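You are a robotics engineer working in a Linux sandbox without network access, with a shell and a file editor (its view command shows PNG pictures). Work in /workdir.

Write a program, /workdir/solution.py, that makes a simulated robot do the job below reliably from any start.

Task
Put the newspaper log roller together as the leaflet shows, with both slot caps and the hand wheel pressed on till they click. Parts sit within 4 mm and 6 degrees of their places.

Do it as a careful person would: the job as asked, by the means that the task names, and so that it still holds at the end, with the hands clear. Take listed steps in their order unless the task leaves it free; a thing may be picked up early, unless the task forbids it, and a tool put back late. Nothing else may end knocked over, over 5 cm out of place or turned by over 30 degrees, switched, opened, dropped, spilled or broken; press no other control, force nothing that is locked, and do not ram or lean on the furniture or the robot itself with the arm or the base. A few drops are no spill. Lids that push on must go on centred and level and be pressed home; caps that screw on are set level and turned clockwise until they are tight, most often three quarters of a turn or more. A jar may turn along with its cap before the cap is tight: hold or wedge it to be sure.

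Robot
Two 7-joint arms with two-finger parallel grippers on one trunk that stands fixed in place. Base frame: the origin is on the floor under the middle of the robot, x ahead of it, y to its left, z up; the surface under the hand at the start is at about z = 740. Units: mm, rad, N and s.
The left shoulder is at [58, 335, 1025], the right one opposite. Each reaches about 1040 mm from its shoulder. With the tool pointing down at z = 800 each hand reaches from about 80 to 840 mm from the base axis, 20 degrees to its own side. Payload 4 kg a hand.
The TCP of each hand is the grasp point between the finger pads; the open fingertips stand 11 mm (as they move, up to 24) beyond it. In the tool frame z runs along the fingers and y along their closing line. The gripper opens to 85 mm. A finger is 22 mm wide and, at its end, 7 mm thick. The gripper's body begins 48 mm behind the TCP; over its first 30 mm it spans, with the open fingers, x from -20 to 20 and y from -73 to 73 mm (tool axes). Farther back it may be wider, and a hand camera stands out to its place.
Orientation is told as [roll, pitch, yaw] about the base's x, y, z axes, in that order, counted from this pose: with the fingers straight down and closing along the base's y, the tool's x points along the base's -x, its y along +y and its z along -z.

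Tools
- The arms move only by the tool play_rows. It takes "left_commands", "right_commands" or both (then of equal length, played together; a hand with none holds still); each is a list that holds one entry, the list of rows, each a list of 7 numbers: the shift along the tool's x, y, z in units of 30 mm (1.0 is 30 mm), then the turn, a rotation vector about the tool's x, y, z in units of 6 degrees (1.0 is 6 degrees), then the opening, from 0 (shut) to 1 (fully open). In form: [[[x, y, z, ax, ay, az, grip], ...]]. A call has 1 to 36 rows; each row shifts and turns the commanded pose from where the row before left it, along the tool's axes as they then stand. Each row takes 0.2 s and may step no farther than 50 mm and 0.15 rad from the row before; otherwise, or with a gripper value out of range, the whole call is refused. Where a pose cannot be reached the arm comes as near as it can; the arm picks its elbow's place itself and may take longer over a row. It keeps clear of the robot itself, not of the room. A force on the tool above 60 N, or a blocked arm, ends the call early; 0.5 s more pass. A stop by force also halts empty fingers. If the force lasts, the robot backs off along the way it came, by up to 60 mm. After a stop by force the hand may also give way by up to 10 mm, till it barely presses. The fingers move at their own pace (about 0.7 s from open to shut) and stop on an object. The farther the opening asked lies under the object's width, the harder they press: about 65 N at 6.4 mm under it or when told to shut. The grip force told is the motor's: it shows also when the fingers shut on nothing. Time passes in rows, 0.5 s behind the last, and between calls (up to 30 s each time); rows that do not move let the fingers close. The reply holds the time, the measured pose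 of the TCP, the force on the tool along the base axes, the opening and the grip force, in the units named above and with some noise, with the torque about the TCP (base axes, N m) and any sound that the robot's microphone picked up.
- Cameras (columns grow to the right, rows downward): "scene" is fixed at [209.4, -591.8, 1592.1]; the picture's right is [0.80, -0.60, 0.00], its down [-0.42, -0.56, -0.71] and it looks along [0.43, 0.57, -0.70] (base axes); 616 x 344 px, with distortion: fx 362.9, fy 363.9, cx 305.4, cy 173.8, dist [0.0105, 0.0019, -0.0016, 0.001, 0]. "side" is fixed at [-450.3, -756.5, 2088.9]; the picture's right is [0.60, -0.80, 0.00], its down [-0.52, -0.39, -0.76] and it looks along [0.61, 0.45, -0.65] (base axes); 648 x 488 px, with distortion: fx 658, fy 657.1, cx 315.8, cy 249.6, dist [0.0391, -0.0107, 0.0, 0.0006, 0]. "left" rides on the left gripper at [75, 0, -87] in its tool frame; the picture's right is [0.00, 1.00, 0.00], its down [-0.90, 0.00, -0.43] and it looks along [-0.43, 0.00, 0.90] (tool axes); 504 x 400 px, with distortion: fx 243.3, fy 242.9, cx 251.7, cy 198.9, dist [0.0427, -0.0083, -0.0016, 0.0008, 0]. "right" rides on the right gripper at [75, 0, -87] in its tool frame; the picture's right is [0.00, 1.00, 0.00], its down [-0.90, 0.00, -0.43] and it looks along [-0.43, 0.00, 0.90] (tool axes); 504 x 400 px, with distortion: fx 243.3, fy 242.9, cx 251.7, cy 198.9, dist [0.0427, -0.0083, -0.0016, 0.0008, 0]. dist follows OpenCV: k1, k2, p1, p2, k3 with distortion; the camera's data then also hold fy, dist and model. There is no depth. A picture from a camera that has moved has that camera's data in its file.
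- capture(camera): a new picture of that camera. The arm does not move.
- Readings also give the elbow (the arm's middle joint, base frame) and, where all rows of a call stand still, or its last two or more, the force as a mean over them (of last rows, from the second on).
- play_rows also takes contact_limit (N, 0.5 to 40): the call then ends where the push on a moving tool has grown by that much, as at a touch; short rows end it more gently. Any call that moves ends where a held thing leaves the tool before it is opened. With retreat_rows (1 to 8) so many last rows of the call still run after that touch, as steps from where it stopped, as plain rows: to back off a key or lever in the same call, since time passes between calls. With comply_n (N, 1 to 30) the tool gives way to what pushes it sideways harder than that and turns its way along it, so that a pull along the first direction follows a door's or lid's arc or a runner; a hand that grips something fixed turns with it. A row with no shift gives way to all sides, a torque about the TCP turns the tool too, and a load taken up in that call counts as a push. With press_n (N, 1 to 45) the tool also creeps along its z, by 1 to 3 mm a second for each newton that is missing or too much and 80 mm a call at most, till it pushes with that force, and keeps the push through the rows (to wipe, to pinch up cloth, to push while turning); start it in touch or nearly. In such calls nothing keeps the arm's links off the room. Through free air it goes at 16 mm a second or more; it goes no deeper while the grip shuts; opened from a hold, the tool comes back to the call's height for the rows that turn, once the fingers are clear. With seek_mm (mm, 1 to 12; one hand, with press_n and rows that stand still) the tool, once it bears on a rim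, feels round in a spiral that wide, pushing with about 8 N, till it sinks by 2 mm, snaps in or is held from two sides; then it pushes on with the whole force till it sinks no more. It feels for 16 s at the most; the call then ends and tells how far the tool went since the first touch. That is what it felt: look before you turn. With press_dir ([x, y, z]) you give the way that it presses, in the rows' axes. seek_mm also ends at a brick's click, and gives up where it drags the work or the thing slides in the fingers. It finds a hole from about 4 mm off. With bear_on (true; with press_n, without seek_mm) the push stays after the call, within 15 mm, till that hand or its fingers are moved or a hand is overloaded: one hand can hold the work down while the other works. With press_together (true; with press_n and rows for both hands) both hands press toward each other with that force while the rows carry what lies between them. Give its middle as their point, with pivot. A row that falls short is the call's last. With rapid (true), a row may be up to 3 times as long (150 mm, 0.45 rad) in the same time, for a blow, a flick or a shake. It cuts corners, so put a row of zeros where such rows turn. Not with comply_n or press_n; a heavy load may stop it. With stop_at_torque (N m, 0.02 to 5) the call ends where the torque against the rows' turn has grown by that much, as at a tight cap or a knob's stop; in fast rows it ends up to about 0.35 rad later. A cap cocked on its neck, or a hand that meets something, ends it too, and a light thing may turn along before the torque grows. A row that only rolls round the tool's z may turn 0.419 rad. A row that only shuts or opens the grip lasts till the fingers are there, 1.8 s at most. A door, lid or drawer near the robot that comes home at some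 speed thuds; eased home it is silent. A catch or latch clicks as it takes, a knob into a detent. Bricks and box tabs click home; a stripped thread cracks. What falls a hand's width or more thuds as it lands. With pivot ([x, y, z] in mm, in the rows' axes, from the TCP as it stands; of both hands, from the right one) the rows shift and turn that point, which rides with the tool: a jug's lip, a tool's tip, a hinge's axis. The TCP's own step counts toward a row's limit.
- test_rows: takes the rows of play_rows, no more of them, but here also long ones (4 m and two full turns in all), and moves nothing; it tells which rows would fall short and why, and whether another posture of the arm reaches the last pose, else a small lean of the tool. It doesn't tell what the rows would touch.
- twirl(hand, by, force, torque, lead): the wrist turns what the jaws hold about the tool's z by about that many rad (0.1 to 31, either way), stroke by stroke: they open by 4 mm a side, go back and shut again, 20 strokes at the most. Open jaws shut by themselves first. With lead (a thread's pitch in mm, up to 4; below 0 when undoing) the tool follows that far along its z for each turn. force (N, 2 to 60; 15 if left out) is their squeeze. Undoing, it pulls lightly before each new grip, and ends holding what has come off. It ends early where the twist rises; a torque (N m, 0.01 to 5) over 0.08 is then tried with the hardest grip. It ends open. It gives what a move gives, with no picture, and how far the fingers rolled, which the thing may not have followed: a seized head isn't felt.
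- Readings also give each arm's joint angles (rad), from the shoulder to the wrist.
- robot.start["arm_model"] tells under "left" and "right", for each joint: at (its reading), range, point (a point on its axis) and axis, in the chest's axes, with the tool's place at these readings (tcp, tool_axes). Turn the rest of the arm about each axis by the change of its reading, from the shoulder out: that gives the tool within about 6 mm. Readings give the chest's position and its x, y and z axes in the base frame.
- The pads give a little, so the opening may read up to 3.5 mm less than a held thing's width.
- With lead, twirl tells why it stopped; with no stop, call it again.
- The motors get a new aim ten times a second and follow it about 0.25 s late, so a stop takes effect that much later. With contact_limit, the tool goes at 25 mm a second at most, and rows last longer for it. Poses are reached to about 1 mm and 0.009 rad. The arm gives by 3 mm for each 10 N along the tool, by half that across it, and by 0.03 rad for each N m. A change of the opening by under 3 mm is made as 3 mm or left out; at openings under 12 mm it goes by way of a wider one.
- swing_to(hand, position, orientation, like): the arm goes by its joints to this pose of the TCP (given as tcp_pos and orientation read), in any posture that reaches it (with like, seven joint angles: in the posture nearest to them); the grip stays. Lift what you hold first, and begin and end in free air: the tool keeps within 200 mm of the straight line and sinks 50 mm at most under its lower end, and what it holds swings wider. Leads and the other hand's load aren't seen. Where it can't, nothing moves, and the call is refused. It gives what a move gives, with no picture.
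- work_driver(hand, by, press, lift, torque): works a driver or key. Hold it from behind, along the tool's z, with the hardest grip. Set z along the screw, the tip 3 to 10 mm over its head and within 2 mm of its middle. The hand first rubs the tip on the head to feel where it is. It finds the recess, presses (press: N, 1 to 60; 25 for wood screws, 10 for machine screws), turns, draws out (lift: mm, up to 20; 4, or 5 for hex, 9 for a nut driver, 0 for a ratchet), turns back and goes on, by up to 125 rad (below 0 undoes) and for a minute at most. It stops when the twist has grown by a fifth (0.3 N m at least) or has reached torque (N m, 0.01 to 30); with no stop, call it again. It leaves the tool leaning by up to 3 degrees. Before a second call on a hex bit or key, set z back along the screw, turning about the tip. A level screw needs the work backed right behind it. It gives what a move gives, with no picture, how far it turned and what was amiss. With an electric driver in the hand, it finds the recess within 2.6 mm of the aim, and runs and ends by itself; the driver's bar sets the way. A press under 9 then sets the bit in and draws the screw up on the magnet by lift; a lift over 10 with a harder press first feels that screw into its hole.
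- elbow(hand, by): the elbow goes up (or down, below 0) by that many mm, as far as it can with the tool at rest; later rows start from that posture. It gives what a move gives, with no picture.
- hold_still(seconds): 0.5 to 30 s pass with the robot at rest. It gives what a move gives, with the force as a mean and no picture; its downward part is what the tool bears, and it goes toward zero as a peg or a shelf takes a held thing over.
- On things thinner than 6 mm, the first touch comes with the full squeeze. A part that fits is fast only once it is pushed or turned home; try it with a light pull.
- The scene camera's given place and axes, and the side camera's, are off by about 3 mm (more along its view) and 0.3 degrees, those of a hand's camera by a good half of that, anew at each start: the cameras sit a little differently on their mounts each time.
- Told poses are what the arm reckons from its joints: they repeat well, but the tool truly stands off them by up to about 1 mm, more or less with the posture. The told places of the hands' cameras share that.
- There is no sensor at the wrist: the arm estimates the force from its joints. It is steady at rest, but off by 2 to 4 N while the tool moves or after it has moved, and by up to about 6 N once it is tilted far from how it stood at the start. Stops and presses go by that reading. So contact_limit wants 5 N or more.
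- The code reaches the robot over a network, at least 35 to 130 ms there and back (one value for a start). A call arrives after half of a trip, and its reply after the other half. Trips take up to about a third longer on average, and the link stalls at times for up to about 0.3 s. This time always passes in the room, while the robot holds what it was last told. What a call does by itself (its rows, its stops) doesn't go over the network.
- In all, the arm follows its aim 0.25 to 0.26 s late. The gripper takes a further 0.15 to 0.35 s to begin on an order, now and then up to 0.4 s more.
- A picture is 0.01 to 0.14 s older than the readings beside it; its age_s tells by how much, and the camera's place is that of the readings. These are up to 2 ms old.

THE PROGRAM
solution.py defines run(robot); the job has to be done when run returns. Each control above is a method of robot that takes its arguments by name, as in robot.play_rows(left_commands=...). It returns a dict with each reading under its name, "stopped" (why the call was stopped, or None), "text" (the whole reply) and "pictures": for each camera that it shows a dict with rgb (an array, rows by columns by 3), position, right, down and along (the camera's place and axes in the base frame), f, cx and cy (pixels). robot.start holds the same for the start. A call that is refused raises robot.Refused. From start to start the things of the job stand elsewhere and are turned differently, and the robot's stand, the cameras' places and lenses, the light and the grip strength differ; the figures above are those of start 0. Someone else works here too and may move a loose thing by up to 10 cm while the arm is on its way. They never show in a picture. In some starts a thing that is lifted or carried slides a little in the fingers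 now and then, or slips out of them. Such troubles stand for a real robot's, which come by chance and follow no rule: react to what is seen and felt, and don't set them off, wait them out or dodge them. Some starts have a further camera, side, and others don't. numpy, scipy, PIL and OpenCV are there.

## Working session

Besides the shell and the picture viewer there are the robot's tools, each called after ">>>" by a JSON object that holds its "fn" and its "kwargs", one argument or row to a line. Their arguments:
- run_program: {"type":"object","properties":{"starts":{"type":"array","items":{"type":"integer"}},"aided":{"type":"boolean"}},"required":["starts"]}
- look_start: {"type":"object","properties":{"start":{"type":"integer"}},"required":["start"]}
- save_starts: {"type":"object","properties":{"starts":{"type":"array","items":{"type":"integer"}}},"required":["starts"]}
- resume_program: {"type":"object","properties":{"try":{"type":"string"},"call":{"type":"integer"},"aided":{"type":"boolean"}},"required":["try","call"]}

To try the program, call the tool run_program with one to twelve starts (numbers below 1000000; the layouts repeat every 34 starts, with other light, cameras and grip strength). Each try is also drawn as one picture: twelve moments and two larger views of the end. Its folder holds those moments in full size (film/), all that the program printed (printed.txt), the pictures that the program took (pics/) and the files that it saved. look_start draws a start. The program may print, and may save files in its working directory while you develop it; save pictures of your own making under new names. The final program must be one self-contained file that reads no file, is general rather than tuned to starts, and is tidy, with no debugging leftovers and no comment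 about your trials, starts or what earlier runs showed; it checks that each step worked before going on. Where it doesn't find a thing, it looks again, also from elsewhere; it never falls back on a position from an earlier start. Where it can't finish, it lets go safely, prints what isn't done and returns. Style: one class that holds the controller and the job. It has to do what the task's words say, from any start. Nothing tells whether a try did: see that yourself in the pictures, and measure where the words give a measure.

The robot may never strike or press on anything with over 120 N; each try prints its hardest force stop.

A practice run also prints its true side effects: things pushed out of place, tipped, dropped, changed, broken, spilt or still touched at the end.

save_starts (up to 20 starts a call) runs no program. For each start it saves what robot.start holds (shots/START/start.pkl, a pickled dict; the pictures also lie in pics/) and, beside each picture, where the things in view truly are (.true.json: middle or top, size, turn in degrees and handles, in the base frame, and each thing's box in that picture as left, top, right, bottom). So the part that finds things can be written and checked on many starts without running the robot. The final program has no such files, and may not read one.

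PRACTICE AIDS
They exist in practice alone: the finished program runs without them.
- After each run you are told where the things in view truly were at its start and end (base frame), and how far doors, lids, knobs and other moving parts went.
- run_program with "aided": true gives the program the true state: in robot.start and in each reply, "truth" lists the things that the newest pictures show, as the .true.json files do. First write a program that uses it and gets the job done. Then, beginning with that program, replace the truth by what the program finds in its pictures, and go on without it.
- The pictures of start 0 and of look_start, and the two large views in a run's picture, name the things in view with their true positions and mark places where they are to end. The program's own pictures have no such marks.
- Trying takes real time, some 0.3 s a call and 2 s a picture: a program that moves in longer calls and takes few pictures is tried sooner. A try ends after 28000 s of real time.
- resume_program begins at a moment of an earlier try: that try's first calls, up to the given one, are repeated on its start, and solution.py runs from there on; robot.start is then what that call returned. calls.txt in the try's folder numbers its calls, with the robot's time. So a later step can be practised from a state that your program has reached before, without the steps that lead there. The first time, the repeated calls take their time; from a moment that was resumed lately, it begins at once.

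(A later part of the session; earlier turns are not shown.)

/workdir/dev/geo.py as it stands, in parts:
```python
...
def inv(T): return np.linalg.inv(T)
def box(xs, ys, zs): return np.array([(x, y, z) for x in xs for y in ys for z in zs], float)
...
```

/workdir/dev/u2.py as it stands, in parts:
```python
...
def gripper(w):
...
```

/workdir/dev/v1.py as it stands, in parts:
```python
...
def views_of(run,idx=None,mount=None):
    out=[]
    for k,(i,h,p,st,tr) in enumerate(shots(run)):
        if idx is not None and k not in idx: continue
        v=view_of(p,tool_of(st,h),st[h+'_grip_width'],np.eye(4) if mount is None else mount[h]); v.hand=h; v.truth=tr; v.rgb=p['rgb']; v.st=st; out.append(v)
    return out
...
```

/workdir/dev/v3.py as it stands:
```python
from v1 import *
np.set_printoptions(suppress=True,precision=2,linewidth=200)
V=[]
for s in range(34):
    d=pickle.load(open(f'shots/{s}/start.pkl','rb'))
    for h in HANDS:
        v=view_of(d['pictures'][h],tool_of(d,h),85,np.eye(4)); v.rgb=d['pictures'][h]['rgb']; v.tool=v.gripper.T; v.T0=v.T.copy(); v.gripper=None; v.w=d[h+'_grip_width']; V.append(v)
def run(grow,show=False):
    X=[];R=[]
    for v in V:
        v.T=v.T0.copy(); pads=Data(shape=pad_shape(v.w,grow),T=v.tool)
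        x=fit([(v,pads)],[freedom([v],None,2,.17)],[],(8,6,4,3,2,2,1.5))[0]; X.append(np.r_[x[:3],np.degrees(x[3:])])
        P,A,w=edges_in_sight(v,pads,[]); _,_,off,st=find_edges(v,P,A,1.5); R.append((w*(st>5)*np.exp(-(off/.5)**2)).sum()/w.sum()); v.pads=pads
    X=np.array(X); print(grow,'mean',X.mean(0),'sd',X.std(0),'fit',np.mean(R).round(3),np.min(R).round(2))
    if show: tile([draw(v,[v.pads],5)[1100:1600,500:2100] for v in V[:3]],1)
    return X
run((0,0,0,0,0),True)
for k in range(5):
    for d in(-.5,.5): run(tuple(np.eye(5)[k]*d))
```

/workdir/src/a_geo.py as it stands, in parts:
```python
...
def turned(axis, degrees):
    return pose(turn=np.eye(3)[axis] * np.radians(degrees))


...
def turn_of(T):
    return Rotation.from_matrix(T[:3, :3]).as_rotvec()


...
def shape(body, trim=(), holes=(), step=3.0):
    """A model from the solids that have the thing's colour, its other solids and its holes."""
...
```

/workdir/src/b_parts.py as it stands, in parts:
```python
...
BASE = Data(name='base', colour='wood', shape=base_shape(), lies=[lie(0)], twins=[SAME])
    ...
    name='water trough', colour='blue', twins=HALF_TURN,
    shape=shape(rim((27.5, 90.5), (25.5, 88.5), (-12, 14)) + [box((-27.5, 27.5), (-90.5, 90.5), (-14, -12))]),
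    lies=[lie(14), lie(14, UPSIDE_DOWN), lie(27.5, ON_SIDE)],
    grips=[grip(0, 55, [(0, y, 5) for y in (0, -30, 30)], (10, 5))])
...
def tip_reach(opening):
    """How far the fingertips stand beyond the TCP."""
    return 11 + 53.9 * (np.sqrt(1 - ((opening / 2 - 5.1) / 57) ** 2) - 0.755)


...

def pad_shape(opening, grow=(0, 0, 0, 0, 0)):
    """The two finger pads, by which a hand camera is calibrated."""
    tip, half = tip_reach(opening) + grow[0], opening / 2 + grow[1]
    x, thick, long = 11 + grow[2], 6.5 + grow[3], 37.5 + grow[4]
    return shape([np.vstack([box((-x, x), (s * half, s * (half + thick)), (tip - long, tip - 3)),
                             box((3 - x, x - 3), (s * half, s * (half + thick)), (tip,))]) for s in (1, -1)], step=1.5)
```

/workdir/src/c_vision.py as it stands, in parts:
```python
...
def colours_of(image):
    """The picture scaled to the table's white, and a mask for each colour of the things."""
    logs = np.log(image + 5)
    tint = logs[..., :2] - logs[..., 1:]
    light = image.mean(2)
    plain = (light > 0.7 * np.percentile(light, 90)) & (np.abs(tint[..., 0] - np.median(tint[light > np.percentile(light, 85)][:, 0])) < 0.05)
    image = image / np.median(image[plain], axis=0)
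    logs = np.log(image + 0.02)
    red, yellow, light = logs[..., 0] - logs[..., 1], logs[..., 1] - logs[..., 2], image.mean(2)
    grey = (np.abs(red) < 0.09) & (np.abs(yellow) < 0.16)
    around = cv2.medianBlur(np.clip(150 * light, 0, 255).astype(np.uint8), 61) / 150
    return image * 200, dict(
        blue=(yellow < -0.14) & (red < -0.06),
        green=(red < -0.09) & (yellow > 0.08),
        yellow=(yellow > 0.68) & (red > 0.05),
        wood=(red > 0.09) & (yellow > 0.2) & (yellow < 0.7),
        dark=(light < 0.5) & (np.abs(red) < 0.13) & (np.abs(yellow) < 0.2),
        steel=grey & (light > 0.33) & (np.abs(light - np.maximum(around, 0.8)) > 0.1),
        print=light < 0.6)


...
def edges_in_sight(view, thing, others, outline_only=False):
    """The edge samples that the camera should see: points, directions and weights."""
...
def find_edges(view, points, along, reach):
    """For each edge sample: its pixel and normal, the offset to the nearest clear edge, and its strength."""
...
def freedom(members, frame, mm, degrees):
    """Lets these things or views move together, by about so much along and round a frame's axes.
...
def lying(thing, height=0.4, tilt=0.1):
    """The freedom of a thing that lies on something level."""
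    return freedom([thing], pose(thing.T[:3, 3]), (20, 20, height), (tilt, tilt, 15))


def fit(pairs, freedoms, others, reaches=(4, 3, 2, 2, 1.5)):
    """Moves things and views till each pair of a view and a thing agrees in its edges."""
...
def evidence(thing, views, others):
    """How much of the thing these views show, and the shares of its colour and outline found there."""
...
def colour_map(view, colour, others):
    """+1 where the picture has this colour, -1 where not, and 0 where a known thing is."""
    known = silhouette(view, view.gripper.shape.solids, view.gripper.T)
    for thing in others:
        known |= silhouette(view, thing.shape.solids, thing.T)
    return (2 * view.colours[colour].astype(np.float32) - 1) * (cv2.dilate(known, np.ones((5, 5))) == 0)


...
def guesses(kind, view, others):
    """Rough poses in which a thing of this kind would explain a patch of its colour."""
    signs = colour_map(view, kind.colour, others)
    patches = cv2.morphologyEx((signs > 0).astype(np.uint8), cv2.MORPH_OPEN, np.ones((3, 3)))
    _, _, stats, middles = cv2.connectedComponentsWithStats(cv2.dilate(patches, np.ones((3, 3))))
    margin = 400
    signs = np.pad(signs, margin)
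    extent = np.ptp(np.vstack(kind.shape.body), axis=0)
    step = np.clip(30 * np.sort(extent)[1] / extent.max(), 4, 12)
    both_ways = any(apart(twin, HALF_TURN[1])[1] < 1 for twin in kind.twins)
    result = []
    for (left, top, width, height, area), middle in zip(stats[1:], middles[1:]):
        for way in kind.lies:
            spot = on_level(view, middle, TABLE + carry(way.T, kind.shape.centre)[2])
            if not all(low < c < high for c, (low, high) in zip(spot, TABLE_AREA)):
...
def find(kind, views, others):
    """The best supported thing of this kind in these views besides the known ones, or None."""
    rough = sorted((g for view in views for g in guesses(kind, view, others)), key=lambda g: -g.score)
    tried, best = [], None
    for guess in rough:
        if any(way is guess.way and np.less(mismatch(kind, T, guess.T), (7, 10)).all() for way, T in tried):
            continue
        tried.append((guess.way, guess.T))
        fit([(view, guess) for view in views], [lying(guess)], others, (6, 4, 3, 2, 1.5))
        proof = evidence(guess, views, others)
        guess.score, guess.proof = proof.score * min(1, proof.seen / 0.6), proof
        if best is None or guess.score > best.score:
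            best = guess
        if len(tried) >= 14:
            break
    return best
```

View /workdir/view/a.png

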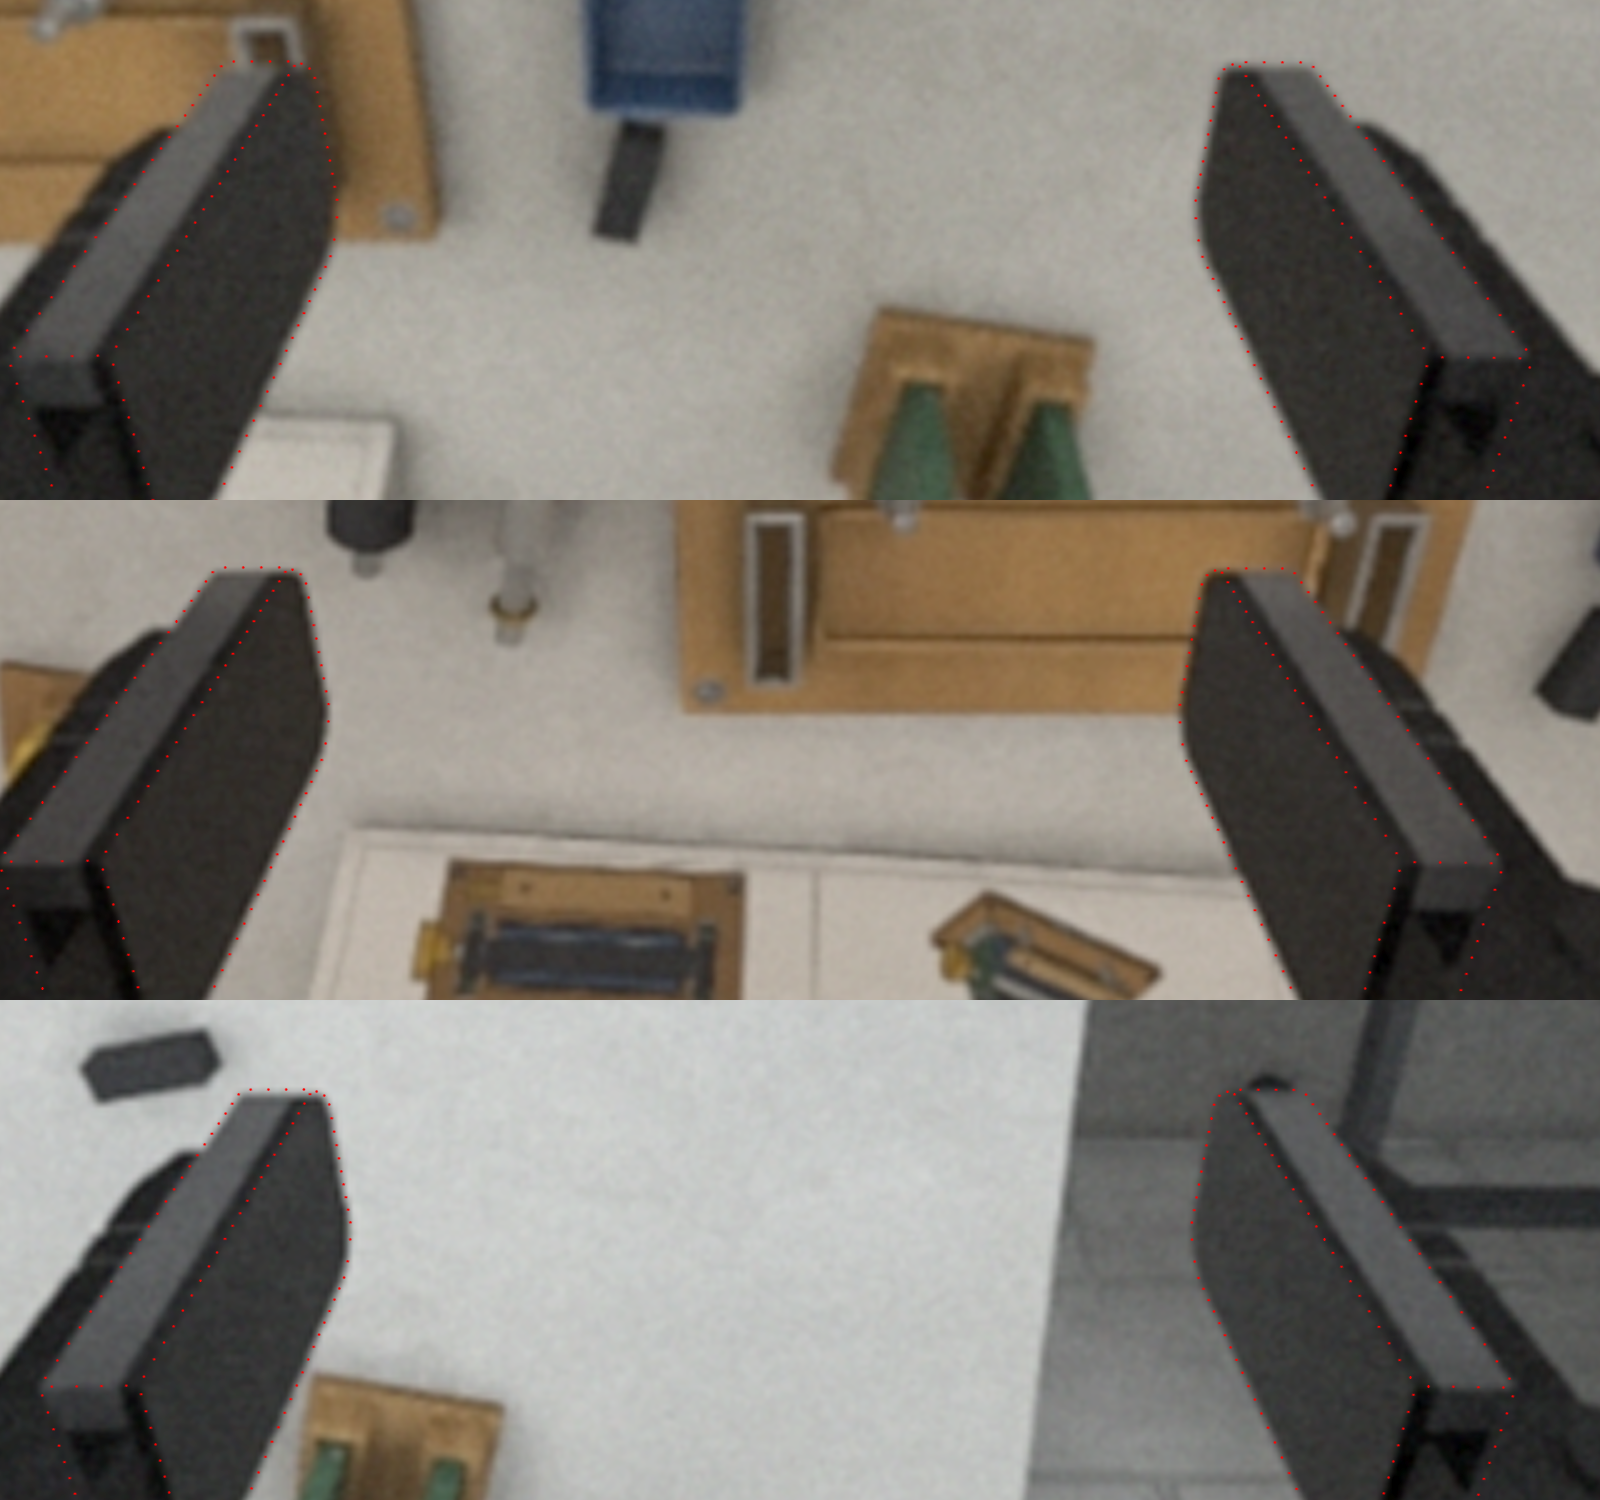

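```bash
cd /workdir; python3 - <<'E'
import re
s=open('src/b_parts.py').read()
a=s.index('def pad_shape')
s=s[:a]+'''def pad_shape(opening, grow=(0, 0, 0, 0, 0)):
    """The outline of the two finger pads, by which a hand camera is calibrated."""
    tip, half = tip_reach(opening) + grow[0], opening / 2 + grow[1]
    x, thick, c = 11 + grow[2], 6.5 + grow[3], 3 + grow[4]
    pads = shape([np.vstack([box((-x, x), (s * half, s * (half + thick)), (tip - 34, tip - c)),
                             box((c - x, x - c), (s * half, s * (half + thick)), (tip,))]) for s in (1, -1)], step=1.5)
    pads.smooth[:] = True
    pads.weight *= pads.points[:, 2] > tip - 33
    return pads

'''
open('src/b_parts.py','w').write(s)
E
cat >> dev/v3.py <<'E'
E
sed -i '/^run((0,0,0,0,0),True)/,$d' dev/v3.py; cat >> dev/v3.py <<'E'
def cost(g):
    X=[];R=[]; ps=pad_shape(85.2,g)
    for v in V[::2]:
        v.T=v.T0.copy(); pads=Data(shape=ps,T=v.tool)
        x=fit([(v,pads)],[freedom([v],None,2,.17)],[],(8,6,4,3,2,2,1.5))[0]; X.append(x[:3])
        P,A,w=edges_in_sight(v,pads,[]); _,_,off,st=find_edges(v,P,A,1.5); R.append((w*(st>5)*np.exp(-(off/.5)**2)).sum()/w.sum())
    return -np.mean(R)+.15*(np.mean(X,0)**2).sum()
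g=np.zeros(5); c=cost(g)
for d in (.6,.3,.3,.15):
    for k in range(5):
        for sg in (1,-1):
            while True:
                g2=g+sg*d*np.eye(5)[k]; c2=cost(g2)
                if c2<c: g,c=g2,c2
                else: break
    print(g,c)
run(tuple(g),True)
E
time python3 dev/v3.py
```

```text
[1.2 0.  0.  0.  0.6] -0.8002634734266764
[1.2 0.  0.  0.  0.6] -0.8002634734266764
[1.2 0.  0.  0.  0.6] -0.8002634734266764
[1.05 0.   0.   0.   0.45] -0.8009087998380385
(np.float64(1.05), np.float64(0.0), np.float64(0.0), np.float64(0.0), np.float64(0.44999999999999996)) mean [-0.03  0.23  0.75  0.01  0.01  0.01] sd [0.88 0.92 1.94 0.02 0.03 0.06] fit 0.789 0.23
real	0m24.331s
user	0m23.904s
sys	0m0.832s
```

```bash
cd /workdir; sed -i '/^g=np.zeros(5)/,$d' dev/v3.py; cat >> dev/v3.py <<'E'
for g in [(0,0,0,0,0),(.5,0,0,0,0),(1,0,0,0,.5),(1,0.2,0,0,.5),(1.5,0,0,0,1)]: X=run(g,g==(1,0,0,0,.5)); print(X[::2].mean(0)[:3],X[1::2].mean(0)[:3])
im=cv2.imread('view/a.png'); cv2.imwrite('view/a.png',im[:1000])
E
python3 dev/v3.py
```

```text
(0, 0, 0, 0, 0) mean [-0.05  0.54  0.15  0.    0.01  0.01] sd [0.85 0.92 1.96 0.02 0.03 0.05] fit 0.753 0.24
[-0.02  0.62 -0.52] [-0.07  0.47  0.82]
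(0.5, 0, 0, 0, 0) mean [-0.04  0.37  0.47  0.01  0.01  0.01] sd [0.87 0.91 1.93 0.02 0.03 0.05] fit 0.749 0.22
[-0.01  0.42 -0.17] [-0.06  0.31  1.11]
(1, 0, 0, 0, 0.5) mean [-0.03  0.26  0.69  0.01  0.01  0.01] sd [0.88 0.92 1.94 0.02 0.03 0.06] fit 0.791 0.22
[-0.01  0.31  0.02] [-0.06  0.21  1.36]
(1, 0.2, 0, 0, 0.5) mean [-0.03  0.21  0.27  0.01  0.01  0.01] sd [0.84 0.93 1.91 0.02 0.03 0.06] fit 0.78 0.21
[ 0.    0.27 -0.38] [-0.05  0.15  0.93]
(1.5, 0, 0, 0, 1) mean [-0.03  0.18  0.89  0.    0.01  0.01] sd [0.88 0.93 1.96 0.02 0.03 0.05] fit 0.767 0.22
[-0.    0.23  0.24] [-0.06  0.14  1.53]
```

View /workdir/view/a.png

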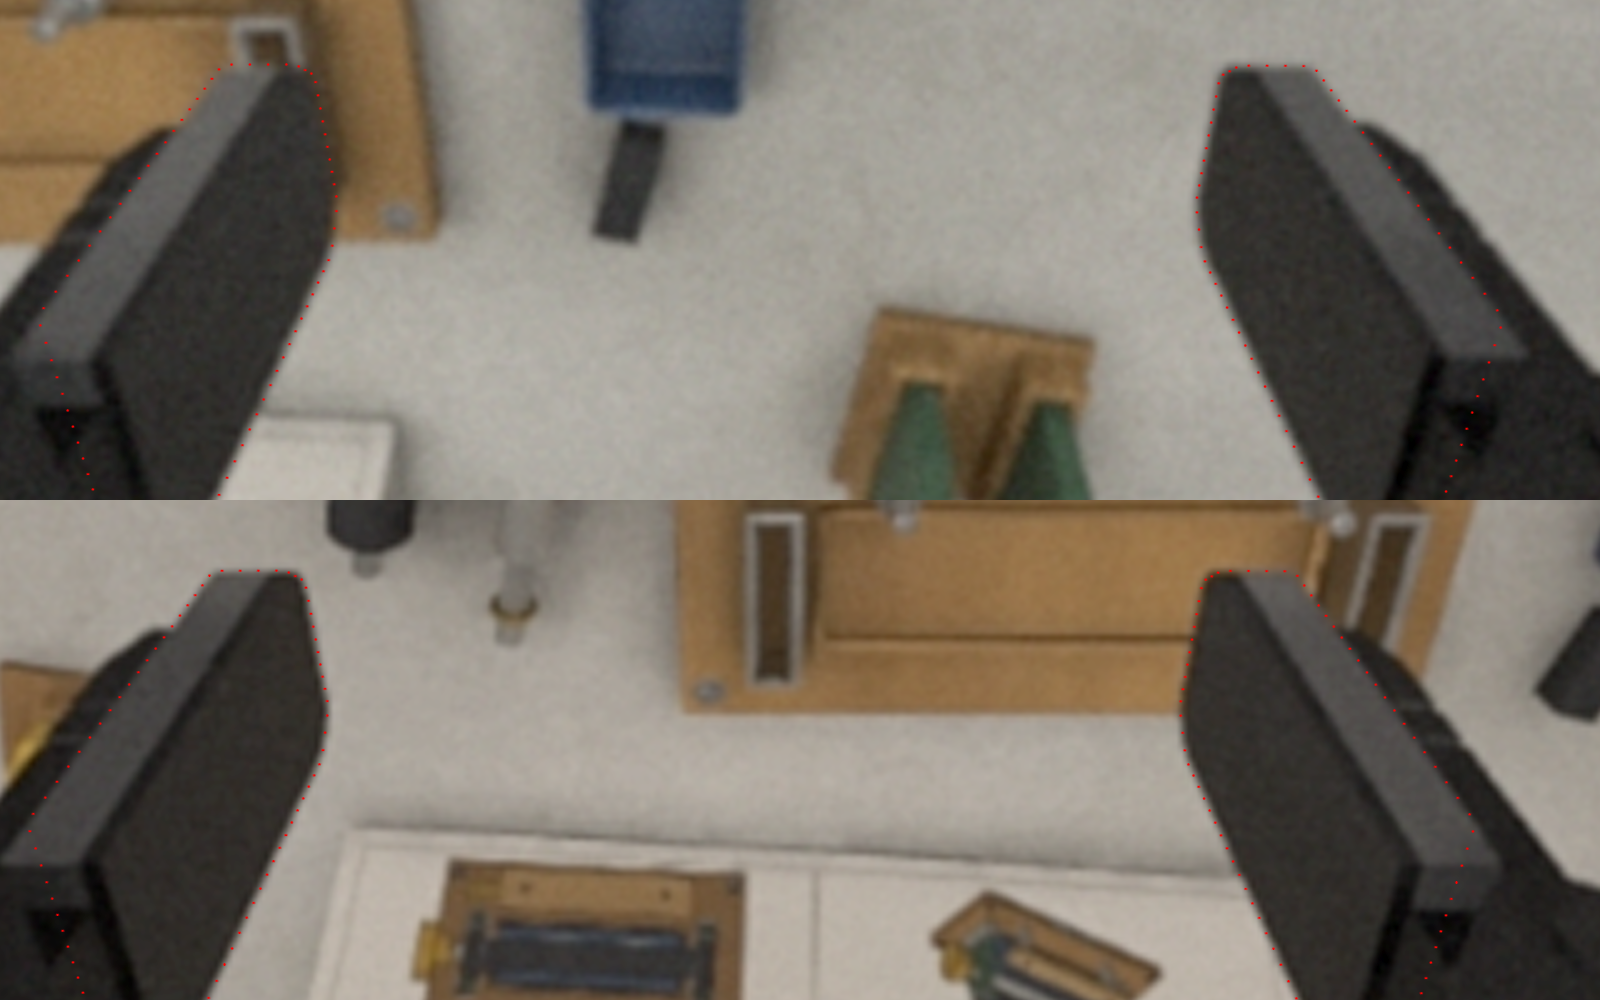

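```bash
cd /workdir; python3 - <<'E'
s=open('src/b_parts.py').read()
a=s.index('def pad_shape')
s=s[:a]+'''def pad_shape(opening):
    """The outline of the two finger pads, by which a hand camera is calibrated."""
    tip, sides = tip_reach(opening) + 1, np.array([0.1, 6.6]) + opening / 2
    pads = shape([np.vstack([box((-11, 11), s * sides, (tip - 35, tip - 3.5)), box((-7.5, 7.5), s * sides, (tip,))])
                  for s in (1, -1)], step=1.5)
    pads.smooth[:] = True
    pads.weight *= pads.points[:, 2] > tip - 34
    return pads

'''
s=s.replace('''    shape=shape(rim((27.5, 90.5), (25.5, 88.5), (-12, 14)) + [box((-27.5, 27.5), (-90.5, 90.5), (-14, -12))]),
''','''    shape=shape([np.vstack([box((-27.5, 27.5), (-88, 88), (-14, 14)), box((-25, 25), (-90.5, 90.5), (-14, 14))])]),
''')
open('src/b_parts.py','w').write(s)
s=open('src/c_vision.py').read()
s=s.replace('''        print=light < 0.6)
''','''        print=light < 0.6,
        white=grey & (light > 0.8))
''')
s=s.replace('''    signs = colour_map(view, kind.colour, others)
''','''    signs = colour_map(view, kind.colour, others)
    white = cv2.findNonZero(cv2.erode(view.colours['white'].astype(np.uint8), np.ones((7, 7))))
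    if white is not None:
        signs = np.minimum(signs, cv2.fillConvexPoly(np.zeros_like(signs), cv2.convexHull(white), 1))
''')
s=s.replace("guess.score, guess.proof = proof.score * min(1, proof.seen / 0.6), proof","guess.proof = proof\n        guess.score = proof.score * proof.seen / (proof.seen + 0.3) * (1 if guess.way is kind.lies[0] else 0.85)")
s+='''
def calibrate(views, base):
    """Corrects these views for how each hand's camera sits on its mount, and returns both corrections."""
    pairs, freedoms = [(view, base) for view in views], [lying(base, 0.3, 0.03)]
    for hand in HANDS:
        own = [view for view in views if view.hand == hand]
        bare = [Data(**{**vars(view), 'gripper': None}) for view in own]
        pairs += [(copy, Data(shape=pad_shape(view.opening), T=view.gripper.T)) for view, copy in zip(own, bare)]
        freedoms.append(freedom(own + bare, None, (1, 1, 2), 0.17))
    fit(pairs, freedoms, [], (9, 7, 5, 4, 3))
    mounts = {hand: inv(view.told) @ view.T for view in views for hand in [view.hand]}
    return mounts

'''
open('src/c_vision.py','w').write(s)
E
cat > dev/v4.py <<'E'
from v2 import *
np.set_printoptions(suppress=True,precision=2,linewidth=200)
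def cal(views,base,z=.3,pads=True,rep=3):
    pairs, freedoms = [(view, base) for view in views], [lying(base, z, 0.03)]
    for hand in HANDS:
        own = [view for view in views if view.hand == hand]
        bare = [Data(**{**vars(view), 'gripper': None}) for view in own][:rep]
        if pads: pairs += [(copy, Data(shape=pad_shape(85.2), T=view.gripper.T)) for view, copy in zip(own, bare)]
        freedoms.append(freedom(own + bare, None, (1, 1, 2), 0.17))
    freedoms+=[freedom([v],None,.4,.03) for v in views]
    return fit(pairs, freedoms, [], (9, 7, 5, 4, 3,2,2,1.5))
if __name__=='__main__':
  for s in (0,1,2,4,5,13,15,17,25,27,28,30):
    vs=views_of(f'runs/010_start{s}'); T0=[v.T.copy() for v in vs]
    b=find(BASE,vs[2:4],[]); B0=b.T.copy()
    for z,p in((3,True),(.01,False),(.3,True)):
        for v,T in zip(vs,T0): v.T=T.copy()
        b.T=B0.copy(); b.T[2,3]=740; b.T[:3,:3]=turned(2,np.degrees(turn_of(B0)[2]))[:3,:3]
        x=cal(vs,b,z,p); x[:,3:]*=57.3
        print(s,z,p,b.T[:3,3],np.degrees(turn_of(b.T)),x[1],x[2],np.abs(x[3:,:3]).max(0),round(evidence(b,vs,[]).edges,2))
E
python3 dev/v4.py
```

```text
0 3 True [641.68   0.07 741.11] [ 0.   -0.    0.06] [-1.11  1.29  3.04  0.1   0.12  0.13] [ 0.67  1.61  2.46  0.09 -0.09  0.01] [0.84 1.17 0.25] 0.8
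0 0.01 False [641.59  -0.04 740.  ] [ 0.01 -0.    0.09] [ 0.6   1.02  3.19  0.01 -0.07  0.04] [ 0.51  0.75  3.22 -0.01 -0.06 -0.  ] [0.67 0.9  0.35] 0.81
0 0.3 True [641.72   0.12 740.56] [ 0.   -0.    0.06] [-1.07  1.23  3.16  0.08  0.1   0.12] [ 0.64  1.58  2.6   0.09 -0.08  0.02] [0.93 1.13 0.39] 0.81
1 3 True [640.48  -0.41 740.64] [-0.01 -0.    0.05] [-1.32 -1.67  1.17  0.05  0.11  0.12] [-0.99  0.2   3.4   0.07  0.22  0.1 ] [1.06 1.23 0.32] 0.89
1 0.01 False [640.52  -1.09 740.  ] [ 0.   -0.    0.08] [ 0.4  -1.07  1.26  0.12 -0.02  0.04] [1.1  0.34 4.07 0.1  0.05 0.04] [0.59 1.02 0.28] 0.89
1 0.3 True [640.46  -0.45 740.25] [-0.01 -0.    0.04] [-1.16 -1.59  1.49  0.06  0.09  0.11] [-1.01  0.16  3.5   0.07  0.23  0.1 ] [1.06 1.2  0.37] 0.89
2 3 True [640.62 -99.62 740.36] [ 0.   -0.   -0.13] [ 0.44  0.68 -0.6   0.03  0.12 -0.16] [ 0.11 -0.15  4.16  0.12  0.13 -0.09] [0.28 0.97 0.71] 0.88
2 0.01 False [641.02 -99.76 740.  ] [ 0.    0.   -0.14] [ 0.22 -0.88 -1.43 -0.13  0.07 -0.14] [ 0.41 -0.74  4.44  0.1   0.12 -0.08] [0.38 0.54 0.42] 0.88
2 0.3 True [640.62 -99.62 740.2 ] [ 0.   -0.   -0.13] [ 0.46  0.67 -0.59  0.03  0.1  -0.16] [ 0.1  -0.15  4.2   0.12  0.14 -0.09] [0.27 0.97 0.69] 0.88
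4 3 True [641.19   0.64 740.92] [ 0.01 -0.    0.02] [-1.74  0.37 -0.15 -0.17  0.1   0.2 ] [-1.33  1.06  2.12 -0.05  0.11  0.05] [1.03 0.36 0.27] 0.87
4 0.01 False [641.55  -0.25 740.  ] [ 0.01 -0.    0.01] [ 0.3  -0.14  0.07 -0.19 -0.05  0.18] [ 0.01  1.16  2.89 -0.01  0.07  0.07] [0.77 0.78 0.39] 0.89
4 0.3 True [641.22   0.69 740.46] [ 0.01 -0.    0.01] [-1.66  0.33 -0.05 -0.18  0.06  0.2 ] [-1.35  1.03  2.22 -0.05  0.12  0.06] [1.05 0.38 0.4 ] 0.88
5 3 True [690.15  49.52 740.97] [-0.    0.   -0.05] [-1.05  0.77 -2.75 -0.07  0.06  0.03] [-0.08  0.77  0.56 -0.06 -0.07 -0.1 ] [0.43 0.49 0.46] 0.9
5 0.01 False [690.06  49.42 740.  ] [-0.   -0.   -0.04] [-0.44  0.83 -1.54 -0.06  0.02  0.01] [ 0.03  0.51  1.   -0.1  -0.06 -0.12] [0.24 0.44 0.33] 0.89
5 0.3 True [690.17  49.58 740.44] [-0.   -0.   -0.05] [-0.98  0.67 -2.6  -0.09  0.03  0.03] [-0.11  0.74  0.65 -0.06 -0.06 -0.1 ] [0.47 0.44 0.36] 0.89
13 3 True [689.2  -49.34 740.96] [-0.01  0.    0.01] [ 0.25 -1.88 -0.76 -0.22  0.05  0.06] [ 0.21 -2.49  1.21 -0.04 -0.01 -0.21] [0.49 0.3  0.3 ] 0.91
13 0.01 False [688.92 -49.48 740.  ] [-0.01 -0.01 -0.02] [ 0.15 -0.56  0.39 -0.07  0.07  0.06] [ 0.61 -1.8   2.05  0.01 -0.03 -0.19] [0.3  0.47 0.17] 0.9
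13 0.3 True [689.19 -49.39 740.42] [-0.01 -0.    0.  ] [ 0.33 -1.89 -0.72 -0.22  0.01  0.06] [ 0.18 -2.59  1.4  -0.06  0.01 -0.21] [0.44 0.31 0.46] 0.91
15 3 True [690.13  49.9  740.88] [-0.01  0.   -0.06] [ 1.5   0.41 -1.58 -0.23  0.07  0.07] [ 1.98  0.85  2.21  0.02 -0.09 -0.15] [0.42 0.65 0.34] 0.91
15 0.01 False [689.97  50.12 740.  ] [-0.01 -0.   -0.07] [ 1.08  1.01 -0.56 -0.16  0.1   0.07] [ 1.47  0.96  3.11  0.02 -0.06 -0.13] [0.48 0.29 0.31] 0.9
15 0.3 True [690.16  49.88 740.4 ] [-0.01 -0.   -0.07] [ 1.56  0.35 -1.48 -0.24  0.04  0.07] [ 1.98  0.82  2.43  0.01 -0.08 -0.13] [0.39 0.57 0.45] 0.9
17 3 True [639.15  -0.84 740.38] [-0.01  0.    0.  ] [-1.1  -0.79  1.09  0.21  0.49  0.12] [-1.39 -0.32  1.75 -0.12  0.14 -0.05] [0.4  1.17 0.45] 0.74
17 0.01 False [639.14  -1.52 740.  ] [ 0.  0. -0.] [-0.08  0.11 -1.73  0.26  0.22  0.02] [-0.15  0.71  2.38 -0.01  0.07 -0.04] [0.61 0.58 0.29] 0.76
17 0.3 True [639.15  -0.88 740.11] [-0.01  0.    0.  ] [-1.07 -0.79  1.11  0.22  0.48  0.12] [-1.42 -0.36  1.84 -0.13  0.15 -0.05] [0.37 1.12 0.45] 0.74
25 3 True [639.82 -99.79 743.3 ] [-0.    0.    0.05] [ 0.46 -1.28 -2.72 -0.12  0.13 -0.07] [-0.43 -2.25  2.61 -0.35 -0.14 -0.09] [0.4  0.63 0.65] 0.89
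25 0.01 False [ 639.35 -100.06  740.  ] [-0.   -0.    0.02] [ 0.42 -0.48 -1.42 -0.04 -0.   -0.04] [-0.55 -0.53  6.34 -0.14 -0.1  -0.04] [0.18 0.73 0.39] 0.91
25 0.3 True [639.49 -99.6  740.64] [-0.01  0.    0.03] [ 0.97 -1.46 -2.56 -0.19 -0.11 -0.07] [-1.43 -2.05  4.79 -0.32 -0.05 -0.05] [0.57 0.67 0.93] 0.91
27 3 True [689.95 100.77 740.5 ] [0.   0.   0.03] [ 1.24 -1.02  0.07 -0.09 -0.13  0.04] [-0.68 -0.66 -1.24 -0.1   0.1   0.09] [0.63 0.25 0.33] 0.92
27 0.01 False [689.92 100.82 740.  ] [0.   0.   0.04] [ 0.44 -0.25  0.89  0.02 -0.04  0.05] [-0.17 -0.02 -0.77 -0.01  0.05  0.07] [0.38 0.44 0.28] 0.91
27 0.3 True [689.93 100.77 740.26] [0.   0.   0.03] [ 1.25 -1.06  0.14 -0.1  -0.14  0.04] [-0.72 -0.68 -1.14 -0.1   0.12  0.09] [0.59 0.28 0.39] 0.92
28 3 True [689.29 -99.63 740.55] [-0.01  0.    0.02] [ 0.74  0.69  0.97 -0.14 -0.01  0.07] [-1.61  0.05 -1.69 -0.    0.01  0.07] [0.44 0.37 0.21] 0.9
28 0.01 False [689.55 -99.87 740.  ] [0.   0.   0.02] [ 0.31  0.75  0.83 -0.12  0.    0.06] [-0.73  0.07 -1.05  0.03 -0.05  0.05] [0.28 0.46 0.16] 0.9
28 0.3 True [689.3  -99.64 740.27] [-0.01  0.    0.01] [ 0.77  0.67  1.   -0.15 -0.03  0.07] [-1.62 -0.   -1.59 -0.01  0.01  0.08] [0.41 0.39 0.27] 0.91
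30 3 True [639.6   51.08 740.15] [ 0.01 -0.   -0.03] [ 1.51  0.45  1.19 -0.06  0.04  0.15] [-1.74  0.03 -2.62  0.    0.11 -0.17] [0.19 0.39 0.31] 0.9
30 0.01 False [639.67  51.06 740.  ] [ 0.01 -0.   -0.05] [ 0.9   0.38  1.34 -0.06  0.1   0.17] [-1.25  0.62 -2.2   0.09  0.04 -0.16] [0.11 0.35 0.35] 0.9
30 0.3 True [639.6   51.08 740.08] [ 0.01 -0.   -0.03] [ 1.52  0.45  1.2  -0.06  0.03  0.15] [-1.74  0.03 -2.61  0.    0.11 -0.17] [0.18 0.38 0.28] 0.9
```

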